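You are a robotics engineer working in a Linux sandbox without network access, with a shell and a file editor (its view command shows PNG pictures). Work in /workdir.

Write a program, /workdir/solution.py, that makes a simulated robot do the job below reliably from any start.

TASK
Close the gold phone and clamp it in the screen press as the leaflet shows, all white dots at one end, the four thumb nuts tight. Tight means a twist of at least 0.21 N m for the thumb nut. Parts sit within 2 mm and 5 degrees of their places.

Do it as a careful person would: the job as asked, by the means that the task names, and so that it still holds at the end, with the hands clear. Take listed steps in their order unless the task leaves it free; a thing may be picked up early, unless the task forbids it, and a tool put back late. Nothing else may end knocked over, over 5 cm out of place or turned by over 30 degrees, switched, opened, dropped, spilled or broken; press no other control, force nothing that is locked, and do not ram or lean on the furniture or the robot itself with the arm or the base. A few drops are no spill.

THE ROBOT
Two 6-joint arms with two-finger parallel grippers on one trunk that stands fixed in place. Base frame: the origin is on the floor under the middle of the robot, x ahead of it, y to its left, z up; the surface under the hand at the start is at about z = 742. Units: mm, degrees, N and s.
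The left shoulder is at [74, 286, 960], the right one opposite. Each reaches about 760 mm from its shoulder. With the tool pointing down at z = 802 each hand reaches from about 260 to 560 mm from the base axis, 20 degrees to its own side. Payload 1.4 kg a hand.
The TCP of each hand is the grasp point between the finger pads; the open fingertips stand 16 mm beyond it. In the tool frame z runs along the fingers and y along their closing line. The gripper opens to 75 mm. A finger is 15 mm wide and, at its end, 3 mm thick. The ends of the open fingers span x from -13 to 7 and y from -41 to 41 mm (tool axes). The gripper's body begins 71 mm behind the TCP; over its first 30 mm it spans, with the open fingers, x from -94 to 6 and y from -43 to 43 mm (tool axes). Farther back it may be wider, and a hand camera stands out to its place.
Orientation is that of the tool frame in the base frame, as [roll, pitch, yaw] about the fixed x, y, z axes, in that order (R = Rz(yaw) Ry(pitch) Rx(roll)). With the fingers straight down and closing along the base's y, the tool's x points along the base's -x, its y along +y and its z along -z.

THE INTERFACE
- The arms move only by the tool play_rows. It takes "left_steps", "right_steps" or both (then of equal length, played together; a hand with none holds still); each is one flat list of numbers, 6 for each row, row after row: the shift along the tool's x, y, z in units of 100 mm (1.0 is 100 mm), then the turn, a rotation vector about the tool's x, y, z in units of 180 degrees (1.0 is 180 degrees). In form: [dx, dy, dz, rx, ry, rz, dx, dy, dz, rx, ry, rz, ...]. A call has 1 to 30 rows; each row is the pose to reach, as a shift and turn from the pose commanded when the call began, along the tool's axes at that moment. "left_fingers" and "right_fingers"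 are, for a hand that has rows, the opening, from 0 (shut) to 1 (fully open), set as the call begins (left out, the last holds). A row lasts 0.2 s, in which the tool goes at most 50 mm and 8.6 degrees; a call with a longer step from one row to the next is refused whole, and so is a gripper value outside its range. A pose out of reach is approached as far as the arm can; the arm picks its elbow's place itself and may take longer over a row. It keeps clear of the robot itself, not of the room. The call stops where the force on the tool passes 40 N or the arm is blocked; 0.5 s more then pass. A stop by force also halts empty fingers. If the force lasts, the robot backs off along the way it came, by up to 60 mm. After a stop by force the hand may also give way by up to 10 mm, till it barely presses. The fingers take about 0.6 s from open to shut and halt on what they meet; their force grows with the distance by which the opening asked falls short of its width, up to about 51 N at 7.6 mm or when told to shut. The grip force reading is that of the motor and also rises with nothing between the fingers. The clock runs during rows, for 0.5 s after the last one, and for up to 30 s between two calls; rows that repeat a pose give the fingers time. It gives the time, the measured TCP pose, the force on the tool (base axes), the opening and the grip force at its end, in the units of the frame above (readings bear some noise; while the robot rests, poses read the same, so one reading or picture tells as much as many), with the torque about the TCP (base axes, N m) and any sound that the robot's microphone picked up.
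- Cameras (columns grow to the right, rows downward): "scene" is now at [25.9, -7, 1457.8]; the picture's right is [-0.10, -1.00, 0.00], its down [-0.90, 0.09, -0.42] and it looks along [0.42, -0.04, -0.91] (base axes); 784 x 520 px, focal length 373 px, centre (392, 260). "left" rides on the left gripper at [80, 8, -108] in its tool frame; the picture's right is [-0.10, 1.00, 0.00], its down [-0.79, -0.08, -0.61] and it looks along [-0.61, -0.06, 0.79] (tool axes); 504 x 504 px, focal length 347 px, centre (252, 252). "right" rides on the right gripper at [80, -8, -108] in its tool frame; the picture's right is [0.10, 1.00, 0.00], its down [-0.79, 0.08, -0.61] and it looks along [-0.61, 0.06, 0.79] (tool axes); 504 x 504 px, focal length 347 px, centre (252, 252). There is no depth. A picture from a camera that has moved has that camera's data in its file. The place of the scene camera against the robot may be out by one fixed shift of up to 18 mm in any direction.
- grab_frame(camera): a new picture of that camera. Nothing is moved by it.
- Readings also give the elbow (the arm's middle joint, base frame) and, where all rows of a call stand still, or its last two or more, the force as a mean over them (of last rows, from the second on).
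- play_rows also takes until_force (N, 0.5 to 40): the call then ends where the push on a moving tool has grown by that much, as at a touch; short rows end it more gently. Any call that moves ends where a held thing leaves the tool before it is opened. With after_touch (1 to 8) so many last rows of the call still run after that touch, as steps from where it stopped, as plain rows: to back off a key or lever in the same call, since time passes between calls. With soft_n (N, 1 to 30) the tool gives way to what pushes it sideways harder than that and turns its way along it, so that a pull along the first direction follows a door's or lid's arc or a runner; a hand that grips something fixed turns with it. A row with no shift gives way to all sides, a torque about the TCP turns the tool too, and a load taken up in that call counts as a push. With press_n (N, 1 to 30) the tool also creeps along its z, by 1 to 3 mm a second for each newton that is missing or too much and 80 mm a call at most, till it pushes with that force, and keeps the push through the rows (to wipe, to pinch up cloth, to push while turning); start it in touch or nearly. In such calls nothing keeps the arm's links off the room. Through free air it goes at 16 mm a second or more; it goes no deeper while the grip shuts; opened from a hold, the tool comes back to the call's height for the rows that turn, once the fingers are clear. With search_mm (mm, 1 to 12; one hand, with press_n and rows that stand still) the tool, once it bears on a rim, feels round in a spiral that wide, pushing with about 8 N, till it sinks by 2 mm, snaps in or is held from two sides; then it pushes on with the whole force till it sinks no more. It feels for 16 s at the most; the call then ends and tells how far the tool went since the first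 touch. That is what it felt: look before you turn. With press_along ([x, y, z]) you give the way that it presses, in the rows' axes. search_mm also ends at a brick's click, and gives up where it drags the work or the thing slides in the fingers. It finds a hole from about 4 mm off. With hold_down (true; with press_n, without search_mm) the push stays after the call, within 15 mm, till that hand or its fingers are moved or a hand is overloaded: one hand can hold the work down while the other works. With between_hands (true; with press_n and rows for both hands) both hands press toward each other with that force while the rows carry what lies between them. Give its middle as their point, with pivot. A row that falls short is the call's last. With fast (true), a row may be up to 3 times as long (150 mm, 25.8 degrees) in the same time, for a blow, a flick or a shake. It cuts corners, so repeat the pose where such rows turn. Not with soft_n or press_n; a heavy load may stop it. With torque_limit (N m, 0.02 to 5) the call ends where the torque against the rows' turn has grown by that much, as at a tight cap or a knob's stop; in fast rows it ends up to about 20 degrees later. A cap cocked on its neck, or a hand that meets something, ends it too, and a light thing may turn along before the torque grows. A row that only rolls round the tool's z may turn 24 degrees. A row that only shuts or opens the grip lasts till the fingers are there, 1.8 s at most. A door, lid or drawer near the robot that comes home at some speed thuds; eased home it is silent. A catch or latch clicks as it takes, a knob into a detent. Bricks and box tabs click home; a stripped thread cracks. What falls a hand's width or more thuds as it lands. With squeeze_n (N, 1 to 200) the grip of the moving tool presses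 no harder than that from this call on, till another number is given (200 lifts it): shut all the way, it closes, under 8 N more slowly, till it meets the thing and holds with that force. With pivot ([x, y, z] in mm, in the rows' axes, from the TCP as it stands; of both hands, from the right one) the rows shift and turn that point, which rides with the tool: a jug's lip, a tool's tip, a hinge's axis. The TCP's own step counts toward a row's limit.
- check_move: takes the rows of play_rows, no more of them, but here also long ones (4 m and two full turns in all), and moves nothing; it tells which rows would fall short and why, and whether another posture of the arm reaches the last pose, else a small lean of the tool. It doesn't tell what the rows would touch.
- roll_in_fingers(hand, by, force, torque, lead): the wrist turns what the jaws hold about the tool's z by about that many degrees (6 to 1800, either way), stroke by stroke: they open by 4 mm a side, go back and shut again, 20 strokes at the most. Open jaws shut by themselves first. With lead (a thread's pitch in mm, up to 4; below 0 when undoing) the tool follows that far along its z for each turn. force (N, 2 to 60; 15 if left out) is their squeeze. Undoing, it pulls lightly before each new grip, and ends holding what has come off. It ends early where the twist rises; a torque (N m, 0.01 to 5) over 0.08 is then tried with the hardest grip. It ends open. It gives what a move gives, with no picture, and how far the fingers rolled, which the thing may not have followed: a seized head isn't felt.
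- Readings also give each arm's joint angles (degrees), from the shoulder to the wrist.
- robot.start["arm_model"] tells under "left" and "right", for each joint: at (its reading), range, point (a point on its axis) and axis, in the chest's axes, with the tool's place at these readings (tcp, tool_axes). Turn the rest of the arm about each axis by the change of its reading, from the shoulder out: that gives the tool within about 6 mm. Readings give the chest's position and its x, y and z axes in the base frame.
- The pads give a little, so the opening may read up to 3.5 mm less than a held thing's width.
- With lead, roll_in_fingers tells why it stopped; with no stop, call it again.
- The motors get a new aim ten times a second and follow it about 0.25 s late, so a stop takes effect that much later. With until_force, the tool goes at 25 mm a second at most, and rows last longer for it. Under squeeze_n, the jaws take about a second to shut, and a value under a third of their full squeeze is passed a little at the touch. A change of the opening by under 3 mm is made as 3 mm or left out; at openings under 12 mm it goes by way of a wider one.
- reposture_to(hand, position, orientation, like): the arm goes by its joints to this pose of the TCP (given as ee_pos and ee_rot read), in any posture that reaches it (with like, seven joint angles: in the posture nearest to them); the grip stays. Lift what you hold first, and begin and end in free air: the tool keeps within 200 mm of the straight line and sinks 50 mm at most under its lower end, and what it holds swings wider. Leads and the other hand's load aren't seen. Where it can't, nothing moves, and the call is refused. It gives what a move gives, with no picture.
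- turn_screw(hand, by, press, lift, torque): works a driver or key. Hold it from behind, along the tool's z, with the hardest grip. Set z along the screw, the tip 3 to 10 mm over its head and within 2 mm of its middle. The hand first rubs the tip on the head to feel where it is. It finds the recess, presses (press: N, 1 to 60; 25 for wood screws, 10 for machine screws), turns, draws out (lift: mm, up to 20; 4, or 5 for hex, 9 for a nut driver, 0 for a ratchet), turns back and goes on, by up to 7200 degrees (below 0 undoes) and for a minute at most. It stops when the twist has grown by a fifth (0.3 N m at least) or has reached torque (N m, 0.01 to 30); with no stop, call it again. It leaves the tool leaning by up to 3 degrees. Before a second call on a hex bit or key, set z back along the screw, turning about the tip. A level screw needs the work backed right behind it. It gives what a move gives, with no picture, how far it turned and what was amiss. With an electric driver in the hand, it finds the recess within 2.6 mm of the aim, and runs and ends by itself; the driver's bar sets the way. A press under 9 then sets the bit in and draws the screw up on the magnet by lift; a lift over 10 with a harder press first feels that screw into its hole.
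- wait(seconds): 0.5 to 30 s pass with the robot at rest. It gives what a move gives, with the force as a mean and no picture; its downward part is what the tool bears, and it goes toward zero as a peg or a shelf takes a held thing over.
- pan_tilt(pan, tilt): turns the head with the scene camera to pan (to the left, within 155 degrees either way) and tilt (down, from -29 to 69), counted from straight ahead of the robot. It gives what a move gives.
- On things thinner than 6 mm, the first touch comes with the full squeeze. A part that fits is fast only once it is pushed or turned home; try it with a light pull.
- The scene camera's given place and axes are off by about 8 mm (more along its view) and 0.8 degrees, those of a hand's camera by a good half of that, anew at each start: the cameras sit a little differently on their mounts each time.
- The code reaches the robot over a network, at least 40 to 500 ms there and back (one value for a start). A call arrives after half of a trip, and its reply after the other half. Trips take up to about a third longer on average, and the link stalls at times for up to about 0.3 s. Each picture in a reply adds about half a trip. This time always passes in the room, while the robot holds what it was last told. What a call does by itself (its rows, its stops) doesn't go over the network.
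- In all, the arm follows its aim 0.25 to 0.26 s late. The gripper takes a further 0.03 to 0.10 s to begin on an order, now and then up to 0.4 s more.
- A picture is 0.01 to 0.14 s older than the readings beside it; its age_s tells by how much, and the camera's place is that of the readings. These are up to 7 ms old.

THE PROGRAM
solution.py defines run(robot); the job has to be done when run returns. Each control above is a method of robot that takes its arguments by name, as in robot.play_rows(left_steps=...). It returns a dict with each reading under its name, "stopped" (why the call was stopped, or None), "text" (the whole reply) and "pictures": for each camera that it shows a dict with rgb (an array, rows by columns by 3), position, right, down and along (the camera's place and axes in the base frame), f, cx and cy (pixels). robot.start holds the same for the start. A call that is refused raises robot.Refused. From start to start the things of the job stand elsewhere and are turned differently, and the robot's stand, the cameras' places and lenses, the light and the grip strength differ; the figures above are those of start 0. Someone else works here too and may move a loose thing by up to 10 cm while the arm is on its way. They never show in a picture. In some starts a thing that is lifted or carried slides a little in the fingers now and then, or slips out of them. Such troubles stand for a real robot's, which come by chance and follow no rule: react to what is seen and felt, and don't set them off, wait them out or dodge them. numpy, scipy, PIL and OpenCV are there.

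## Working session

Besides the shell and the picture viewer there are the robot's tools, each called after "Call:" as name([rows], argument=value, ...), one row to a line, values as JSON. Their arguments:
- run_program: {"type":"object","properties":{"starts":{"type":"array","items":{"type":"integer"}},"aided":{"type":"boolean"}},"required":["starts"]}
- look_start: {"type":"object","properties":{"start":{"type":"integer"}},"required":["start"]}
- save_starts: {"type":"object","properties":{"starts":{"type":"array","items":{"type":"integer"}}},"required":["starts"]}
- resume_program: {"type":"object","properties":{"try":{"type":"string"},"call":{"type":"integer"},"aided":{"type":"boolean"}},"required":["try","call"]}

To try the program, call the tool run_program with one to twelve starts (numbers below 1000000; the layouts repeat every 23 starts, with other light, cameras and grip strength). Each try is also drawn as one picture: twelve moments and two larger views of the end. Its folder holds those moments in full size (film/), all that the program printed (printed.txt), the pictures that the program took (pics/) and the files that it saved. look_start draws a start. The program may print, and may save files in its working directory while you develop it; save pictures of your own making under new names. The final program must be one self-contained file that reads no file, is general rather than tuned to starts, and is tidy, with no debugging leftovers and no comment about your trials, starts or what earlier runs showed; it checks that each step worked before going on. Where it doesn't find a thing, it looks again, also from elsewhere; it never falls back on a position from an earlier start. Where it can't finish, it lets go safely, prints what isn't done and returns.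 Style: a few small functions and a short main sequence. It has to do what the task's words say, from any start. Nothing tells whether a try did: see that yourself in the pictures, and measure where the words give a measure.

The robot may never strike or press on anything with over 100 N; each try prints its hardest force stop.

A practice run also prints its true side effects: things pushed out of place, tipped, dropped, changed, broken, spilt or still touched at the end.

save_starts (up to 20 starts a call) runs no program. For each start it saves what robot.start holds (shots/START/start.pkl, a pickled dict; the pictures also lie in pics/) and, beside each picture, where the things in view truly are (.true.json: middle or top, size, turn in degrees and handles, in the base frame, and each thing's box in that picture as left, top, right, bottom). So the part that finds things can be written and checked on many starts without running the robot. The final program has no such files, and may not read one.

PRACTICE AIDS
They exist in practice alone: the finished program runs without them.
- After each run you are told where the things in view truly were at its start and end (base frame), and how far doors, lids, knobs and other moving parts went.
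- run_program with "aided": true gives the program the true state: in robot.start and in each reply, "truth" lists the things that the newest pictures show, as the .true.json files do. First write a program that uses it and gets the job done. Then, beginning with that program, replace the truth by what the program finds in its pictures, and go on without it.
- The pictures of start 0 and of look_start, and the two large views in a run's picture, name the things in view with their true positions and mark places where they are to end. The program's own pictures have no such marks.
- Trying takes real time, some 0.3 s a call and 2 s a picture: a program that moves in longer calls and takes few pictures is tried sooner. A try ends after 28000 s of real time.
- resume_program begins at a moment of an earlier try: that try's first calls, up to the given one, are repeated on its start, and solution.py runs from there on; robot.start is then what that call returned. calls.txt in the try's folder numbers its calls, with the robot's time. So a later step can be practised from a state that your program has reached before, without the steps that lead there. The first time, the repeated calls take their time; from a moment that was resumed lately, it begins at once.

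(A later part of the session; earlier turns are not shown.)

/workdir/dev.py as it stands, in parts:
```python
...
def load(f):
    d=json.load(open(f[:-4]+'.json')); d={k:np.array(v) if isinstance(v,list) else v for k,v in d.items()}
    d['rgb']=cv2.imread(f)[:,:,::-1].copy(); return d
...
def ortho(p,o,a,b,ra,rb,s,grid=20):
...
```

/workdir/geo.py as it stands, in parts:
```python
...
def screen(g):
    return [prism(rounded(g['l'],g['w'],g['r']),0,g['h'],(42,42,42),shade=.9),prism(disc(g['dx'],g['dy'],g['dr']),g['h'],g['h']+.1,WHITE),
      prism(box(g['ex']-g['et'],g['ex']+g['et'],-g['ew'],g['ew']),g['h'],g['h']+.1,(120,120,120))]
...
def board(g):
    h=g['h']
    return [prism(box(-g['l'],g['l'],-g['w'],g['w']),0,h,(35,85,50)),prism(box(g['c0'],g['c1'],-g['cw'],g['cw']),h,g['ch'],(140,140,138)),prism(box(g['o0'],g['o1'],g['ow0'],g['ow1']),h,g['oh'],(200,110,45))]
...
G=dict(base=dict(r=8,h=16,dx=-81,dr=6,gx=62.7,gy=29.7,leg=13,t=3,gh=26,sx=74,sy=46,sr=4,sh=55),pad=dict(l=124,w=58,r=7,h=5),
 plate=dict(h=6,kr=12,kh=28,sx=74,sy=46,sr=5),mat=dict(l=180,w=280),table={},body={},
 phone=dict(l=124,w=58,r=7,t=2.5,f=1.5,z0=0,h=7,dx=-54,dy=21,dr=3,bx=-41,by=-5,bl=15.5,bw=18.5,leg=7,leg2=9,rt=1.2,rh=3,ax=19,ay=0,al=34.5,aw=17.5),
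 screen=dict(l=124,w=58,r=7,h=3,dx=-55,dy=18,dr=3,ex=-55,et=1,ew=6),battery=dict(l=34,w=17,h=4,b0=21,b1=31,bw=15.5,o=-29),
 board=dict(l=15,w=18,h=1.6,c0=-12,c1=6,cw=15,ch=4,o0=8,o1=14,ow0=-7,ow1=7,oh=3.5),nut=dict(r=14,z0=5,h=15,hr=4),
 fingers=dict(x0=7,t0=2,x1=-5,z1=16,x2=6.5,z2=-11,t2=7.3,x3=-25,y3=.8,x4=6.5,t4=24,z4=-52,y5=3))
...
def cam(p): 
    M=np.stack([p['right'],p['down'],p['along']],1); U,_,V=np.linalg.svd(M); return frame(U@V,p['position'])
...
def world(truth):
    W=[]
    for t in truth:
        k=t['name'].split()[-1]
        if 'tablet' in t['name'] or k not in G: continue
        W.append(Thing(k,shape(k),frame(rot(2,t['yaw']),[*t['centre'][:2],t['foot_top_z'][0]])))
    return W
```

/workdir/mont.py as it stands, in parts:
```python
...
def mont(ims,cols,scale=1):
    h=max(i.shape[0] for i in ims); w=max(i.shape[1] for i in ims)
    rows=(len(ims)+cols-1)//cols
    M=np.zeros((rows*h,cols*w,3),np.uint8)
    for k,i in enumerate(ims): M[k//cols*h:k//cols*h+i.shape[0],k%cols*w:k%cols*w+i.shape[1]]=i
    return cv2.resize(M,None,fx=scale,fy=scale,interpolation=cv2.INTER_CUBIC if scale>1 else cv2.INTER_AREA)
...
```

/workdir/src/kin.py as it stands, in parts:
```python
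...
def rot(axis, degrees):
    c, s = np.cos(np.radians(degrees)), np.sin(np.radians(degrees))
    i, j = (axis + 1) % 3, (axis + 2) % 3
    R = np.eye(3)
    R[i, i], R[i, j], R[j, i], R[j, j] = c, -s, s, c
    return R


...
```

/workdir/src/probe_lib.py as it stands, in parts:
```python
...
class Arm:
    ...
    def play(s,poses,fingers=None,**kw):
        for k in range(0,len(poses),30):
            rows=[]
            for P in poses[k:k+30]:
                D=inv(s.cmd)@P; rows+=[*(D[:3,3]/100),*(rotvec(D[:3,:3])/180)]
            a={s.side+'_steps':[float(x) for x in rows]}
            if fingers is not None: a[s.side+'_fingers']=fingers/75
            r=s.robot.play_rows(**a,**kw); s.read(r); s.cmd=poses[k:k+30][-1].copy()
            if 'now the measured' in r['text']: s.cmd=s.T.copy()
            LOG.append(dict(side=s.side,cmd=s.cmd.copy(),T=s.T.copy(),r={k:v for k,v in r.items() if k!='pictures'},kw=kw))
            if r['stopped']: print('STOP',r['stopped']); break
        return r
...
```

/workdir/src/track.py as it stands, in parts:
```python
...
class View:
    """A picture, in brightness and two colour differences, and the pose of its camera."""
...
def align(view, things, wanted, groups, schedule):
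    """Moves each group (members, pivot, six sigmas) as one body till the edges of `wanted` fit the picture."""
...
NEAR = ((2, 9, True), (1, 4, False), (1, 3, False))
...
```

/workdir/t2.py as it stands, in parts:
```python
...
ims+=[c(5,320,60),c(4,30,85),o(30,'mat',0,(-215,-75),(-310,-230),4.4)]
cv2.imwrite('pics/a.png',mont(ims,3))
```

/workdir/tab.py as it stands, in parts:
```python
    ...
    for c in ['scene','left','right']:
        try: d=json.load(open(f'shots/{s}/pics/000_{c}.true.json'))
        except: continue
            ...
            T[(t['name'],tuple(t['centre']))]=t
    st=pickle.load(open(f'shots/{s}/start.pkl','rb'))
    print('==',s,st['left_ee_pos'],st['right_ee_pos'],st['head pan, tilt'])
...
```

Call:
run_program(starts=[0,3,5], aided=true)

```text
start 0: the program ran to its end; ended at 107 s after 27 calls; force stops 0; side effects: none; picture: runs/009_start0/film.png
truly, at the start (base frame, mm): screen press base middle [466.0, 72.0, 770.0], turned -66.0 degrees; pressing pad middle [201.0, 60.0, 744.0], turned -45.0 degrees; open gold phone middle [592.0, -31.0, 745.0], turned 53.0 degrees; small logic board middle [487.0, -309.0, 744.0], turned -64.0 degrees; narrow silver battery middle [465.0, -212.0, 744.0], turned 163.0 degrees; small phone screen middle [647.0, -95.0, 751.0], turned 45.0 degrees; pressing pad middle [373.0, -59.0, 744.0], turned 108.0 degrees; press plate middle [332.0, 198.0, 756.0], turned 45.0 degrees; thumb nut middle [493.0, -138.0, 749.0], turned 6.0 degrees; thumb nut middle [538.0, -168.0, 749.0], turned 140.0 degrees; thumb nut middle [532.0, -271.0, 749.0], turned -129.0 degrees; thumb nut middle [307.0, 21.0, 749.0], turned 98.0 degrees; tablet main board middle [152.0, 258.0, 751.0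], turned -45.0 degrees; tablet battery middle [255.0, 304.0, 745.0], turned -45.0 degrees; tablet battery middle [198.0, 361.0, 745.0], turned -45.0 degrees; press leaflet middle [591.0, 265.0, 873.0], turned -48.0 degrees
truly, at the end (base frame, mm): screen press base middle [466.0, 72.0, 770.0], turned -66.0 degrees; pressing pad middle [201.0, 60.0, 744.0], turned -45.0 degrees; open gold phone middle [592.0, -31.0, 745.0], turned 53.0 degrees; small logic board middle [487.0, -309.0, 744.0], turned -64.0 degrees; narrow silver battery middle [465.0, -212.0, 744.0], turned 163.0 degrees; small phone screen middle [647.0, -95.0, 751.0], turned 45.0 degrees; pressing pad middle [373.0, -59.0, 744.0], turned 108.0 degrees; press plate middle [332.0, 198.0, 756.0], turned 45.0 degrees; thumb nut middle [493.0, -138.0, 749.0], turned 6.0 degrees; thumb nut middle [538.0, -168.0, 749.0], turned 140.0 degrees; thumb nut middle [532.0, -271.0, 749.0], turned -129.0 degrees; thumb nut middle [307.0, 21.0, 749.0], turned 98.0 degrees; press leaflet middle [591.0, 265.0, 873.0], turned -48.0 degrees; tablet battery middle [255.0, 304.0, 745.0], turned -45.0 degrees; tablet main board middle [152.0, 258.0, 751.0], turned -45.0 degrees; tablet battery middle [198.0, 361.0, 745.0], turned -45.0 degrees
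d [0.24 0.9  0.63 0.68 0.57 0.54] bias [ 0.02  0.24 -0.04  0.1   0.28  0.13]
all [ 0.05  0.28 -0.13  0.22  0.09  0.01 -0.63  0.36 -1.19] [0.05 0.06 0.16 0.13 0.08 0.06 0.49 0.35 0.46]
all2 [ 0.06  0.27 -0.06  0.15  0.07  0.03 -0.63  0.51 -1.39] [0.04 0.12 0.18 0.22 0.03 0.08 0.68 0.35 0.69]
wrist [ 0.07  0.67 -0.11  0.2   0.05  0.01 -1.21  0.9  -3.8 ] [0.03 0.08 0.11 0.08 0.1  0.12 0.44 0.34 0.15]

start 3: the program ran to its end; ended at 102 s after 27 calls; force stops 0; side effects: none; picture: runs/009_start3/film.png
truly, at the start (base frame, mm): screen press base middle [559.0, 240.0, 770.0], turned -44.0 degrees; pressing pad middle [269.0, 190.0, 744.0], turned -49.0 degrees; open gold phone middle [643.0, 99.0, 745.0], turned 43.0 degrees; small logic board middle [539.0, 36.0, 744.0], turned 117.0 degrees; narrow silver battery middle [568.0, -88.0, 744.0], turned -140.0 degrees; small phone screen middle [712.0, 46.0, 751.0], turned 43.0 degrees; pressing pad middle [402.0, 106.0, 744.0], turned 36.0 degrees; press plate middle [367.0, 298.0, 756.0], turned 47.0 degrees; thumb nut middle [451.0, 36.0, 749.0], turned -142.0 degrees; thumb nut middle [500.0, -64.0, 749.0], turned -179.0 degrees; thumb nut middle [623.0, -31.0, 749.0], turned -152.0 degrees; thumb nut middle [447.0, 216.0, 749.0], turned -28.0 degrees; shield can middle [194.0, 322.0, 744.0], turned -45.0 degrees; tablet main board middle [223.0, 400.0, 751.0], turned -45.0 degrees; tablet battery middle [325.0, 445.0, 745.0], turned -45.0 degrees; tablet battery middle [269.0, 502.0, 745.0], turned -45.0 degrees
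truly, at the end (base frame, mm): screen press base middle [559.0, 240.0, 770.0], turned -44.0 degrees; pressing pad middle [269.0, 190.0, 744.0], turned -49.0 degrees; open gold phone middle [643.0, 99.0, 745.0], turned 43.0 degrees; small logic board middle [539.0, 36.0, 744.0], turned 117.0 degrees; narrow silver battery middle [568.0, -88.0, 744.0], turned -140.0 degrees; small phone screen middle [712.0, 46.0, 751.0], turned 43.0 degrees; pressing pad middle [402.0, 106.0, 744.0], turned 36.0 degrees; press plate middle [367.0, 298.0, 756.0], turned 47.0 degrees; thumb nut middle [451.0, 36.0, 749.0], turned -142.0 degrees; thumb nut middle [500.0, -64.0, 749.0], turned -179.0 degrees; thumb nut middle [623.0, -31.0, 749.0], turned -152.0 degrees; thumb nut middle [447.0, 216.0, 749.0], turned -28.0 degrees; shield can middle [194.0, 322.0, 744.0], turned -45.0 degrees; tablet battery middle [325.0, 445.0, 745.0], turned -45.0 degrees; tablet main board middle [223.0, 400.0, 751.0], turned -45.0 degrees; press leaflet middle [707.0, 384.0, 873.0], turned -41.0 degrees
d [0.28 0.99 0.48 0.61 0.74 0.48] bias [ 0.15  0.13  0.37 -0.28  0.1   0.06]
all [-0.02  0.24 -0.04  0.   -0.04 -0.14 -0.25 -0.   -1.42] [0.04 0.18 0.14 0.12 0.09 0.12 0.48 0.34 1.01]
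all2 [ 0.    0.15 -0.12  0.15  0.04  0.04 -0.28  0.04 -0.46] [0.07 0.11 0.15 0.16 0.07 0.14 0.74 0.58 1.14]
wrist [ 0.06  0.62 -0.09  0.08  0.08  0.02 -0.85  0.57 -3.65] [0.09 0.06 0.13 0.08 0.07 0.1  0.47 0.54 0.56]

start 5: the program ran to its end; ended at 99 s after 27 calls; force stops 0; side effects: none; picture: runs/009_start5/film.png
truly, at the start (base frame, mm): screen press base middle [494.0, 186.0, 770.0], turned 136.0 degrees; pressing pad middle [247.0, 148.0, 744.0], turned -42.0 degrees; open gold phone middle [621.0, 77.0, 745.0], turned 38.0 degrees; small logic board middle [697.0, -43.0, 744.0], turned -95.0 degrees; narrow silver battery middle [398.0, -40.0, 744.0], turned 44.0 degrees; small phone screen middle [682.0, 11.0, 751.0], turned 45.0 degrees; pressing pad middle [389.0, 75.0, 744.0], turned -68.0 degrees; press plate middle [368.0, 304.0, 756.0], turned 45.0 degrees; thumb nut middle [484.0, -24.0, 749.0], turned 63.0 degrees; thumb nut middle [575.0, -59.0, 749.0], turned 115.0 degrees; thumb nut middle [451.0, -71.0, 749.0], turned 94.0 degrees; thumb nut middle [271.0, 231.0, 749.0], turned -165.0 degrees; tablet battery middle [290.0, 410.0, 745.0], turned -45.0 degrees; tablet main board middle [187.0, 364.0, 751.0], turned -45.0 degrees; tablet battery middle [233.0, 467.0, 745.0], turned -45.0 degrees; press leaflet middle [691.0, 331.0, 873.0], turned -44.0 degrees
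truly, at the end (base frame, mm): screen press base middle [494.0, 186.0, 770.0], turned 136.0 degrees; pressing pad middle [247.0, 148.0, 744.0], turned -42.0 degrees; open gold phone middle [621.0, 77.0, 745.0], turned 38.0 degrees; small logic board middle [697.0, -43.0, 744.0], turned -95.0 degrees; narrow silver battery middle [398.0, -40.0, 744.0], turned 44.0 degrees; small phone screen middle [682.0, 11.0, 751.0], turned 45.0 degrees; pressing pad middle [389.0, 75.0, 744.0], turned -68.0 degrees; press plate middle [368.0, 304.0, 756.0], turned 45.0 degrees; thumb nut middle [484.0, -24.0, 749.0], turned 63.0 degrees; thumb nut middle [575.0, -59.0, 749.0], turned 115.0 degrees; thumb nut middle [451.0, -71.0, 749.0], turned 94.0 degrees; thumb nut middle [271.0, 231.0, 749.0], turned -165.0 degrees; tablet battery middle [290.0, 410.0, 745.0], turned -45.0 degrees; press leaflet middle [691.0, 331.0, 873.0], turned -44.0 degrees; tablet main board middle [187.0, 364.0, 751.0], turned -45.0 degrees
d [0.29 1.07 0.73 0.93 0.63 0.38] bias [ 0.09  0.19  0.14 -0.06  0.1  -0.  ]
all [ 0.03  0.15  0.01  0.05  0.01 -0.05 -0.43  0.31 -0.95] [0.06 0.19 0.19 0.16 0.08 0.1  0.46 0.35 0.95]
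all2 [-0.07  0.13 -0.09  0.16 -0.03 -0.08 -0.6  -0.21 -0.41] [0.1  0.12 0.21 0.09 0.13 0.13 0.85 0.27 0.84]
wrist [ 0.07  0.49  0.21 -0.05  0.08  0.09 -1.5   1.   -3.95] [0.06 0.1  0.27 0.18 0.06 0.11 1.02 0.54 1.09]
```

```bash
cd /workdir
cat > t4.py <<'E'
from geo import *
G['screen'].update(w=58,r=7,dy=17.8); G['mat'].update(l=180,w=280); json.dump(G,open('G.json','w'))
ims=[]
for s in range(23):
    st=pickle.load(open(f'shots/{s}/start.pkl','rb')); p=st['pictures']['scene']
    W=world(json.load(open(f'shots/{s}/pics/000_scene.true.json'))['things'])
    v=View(p,cam(p)); align(v,W,W,[([v],v.pose[:3,3],[12,12,12,.7,.7,.7])],NEAR)
    T={t['name']:t for c in ('scene','left','right') for t in json.load(open(f'shots/{s}/pics/000_{c}.true.json'))['things']}
    c=v.pose; p=dict(p,position=c[:3,3],right=c[:3,0],down=c[:3,1],along=c[:3,2]); o=np.array(T['small phone screen']['centre']); o[2]=741
    R=rot(2,45); im=ortho(p,o,-R[:,1],-R[:,0],(-70,130),(-130,330),1.15,50); cv2.putText(im,str(s),(200,30),0,.6,(0,0,255),2); ims.append(im)
cv2.imwrite('pics/a.png',mont(ims,8))
E
python3 t4.py
```

```text
(no output)
```

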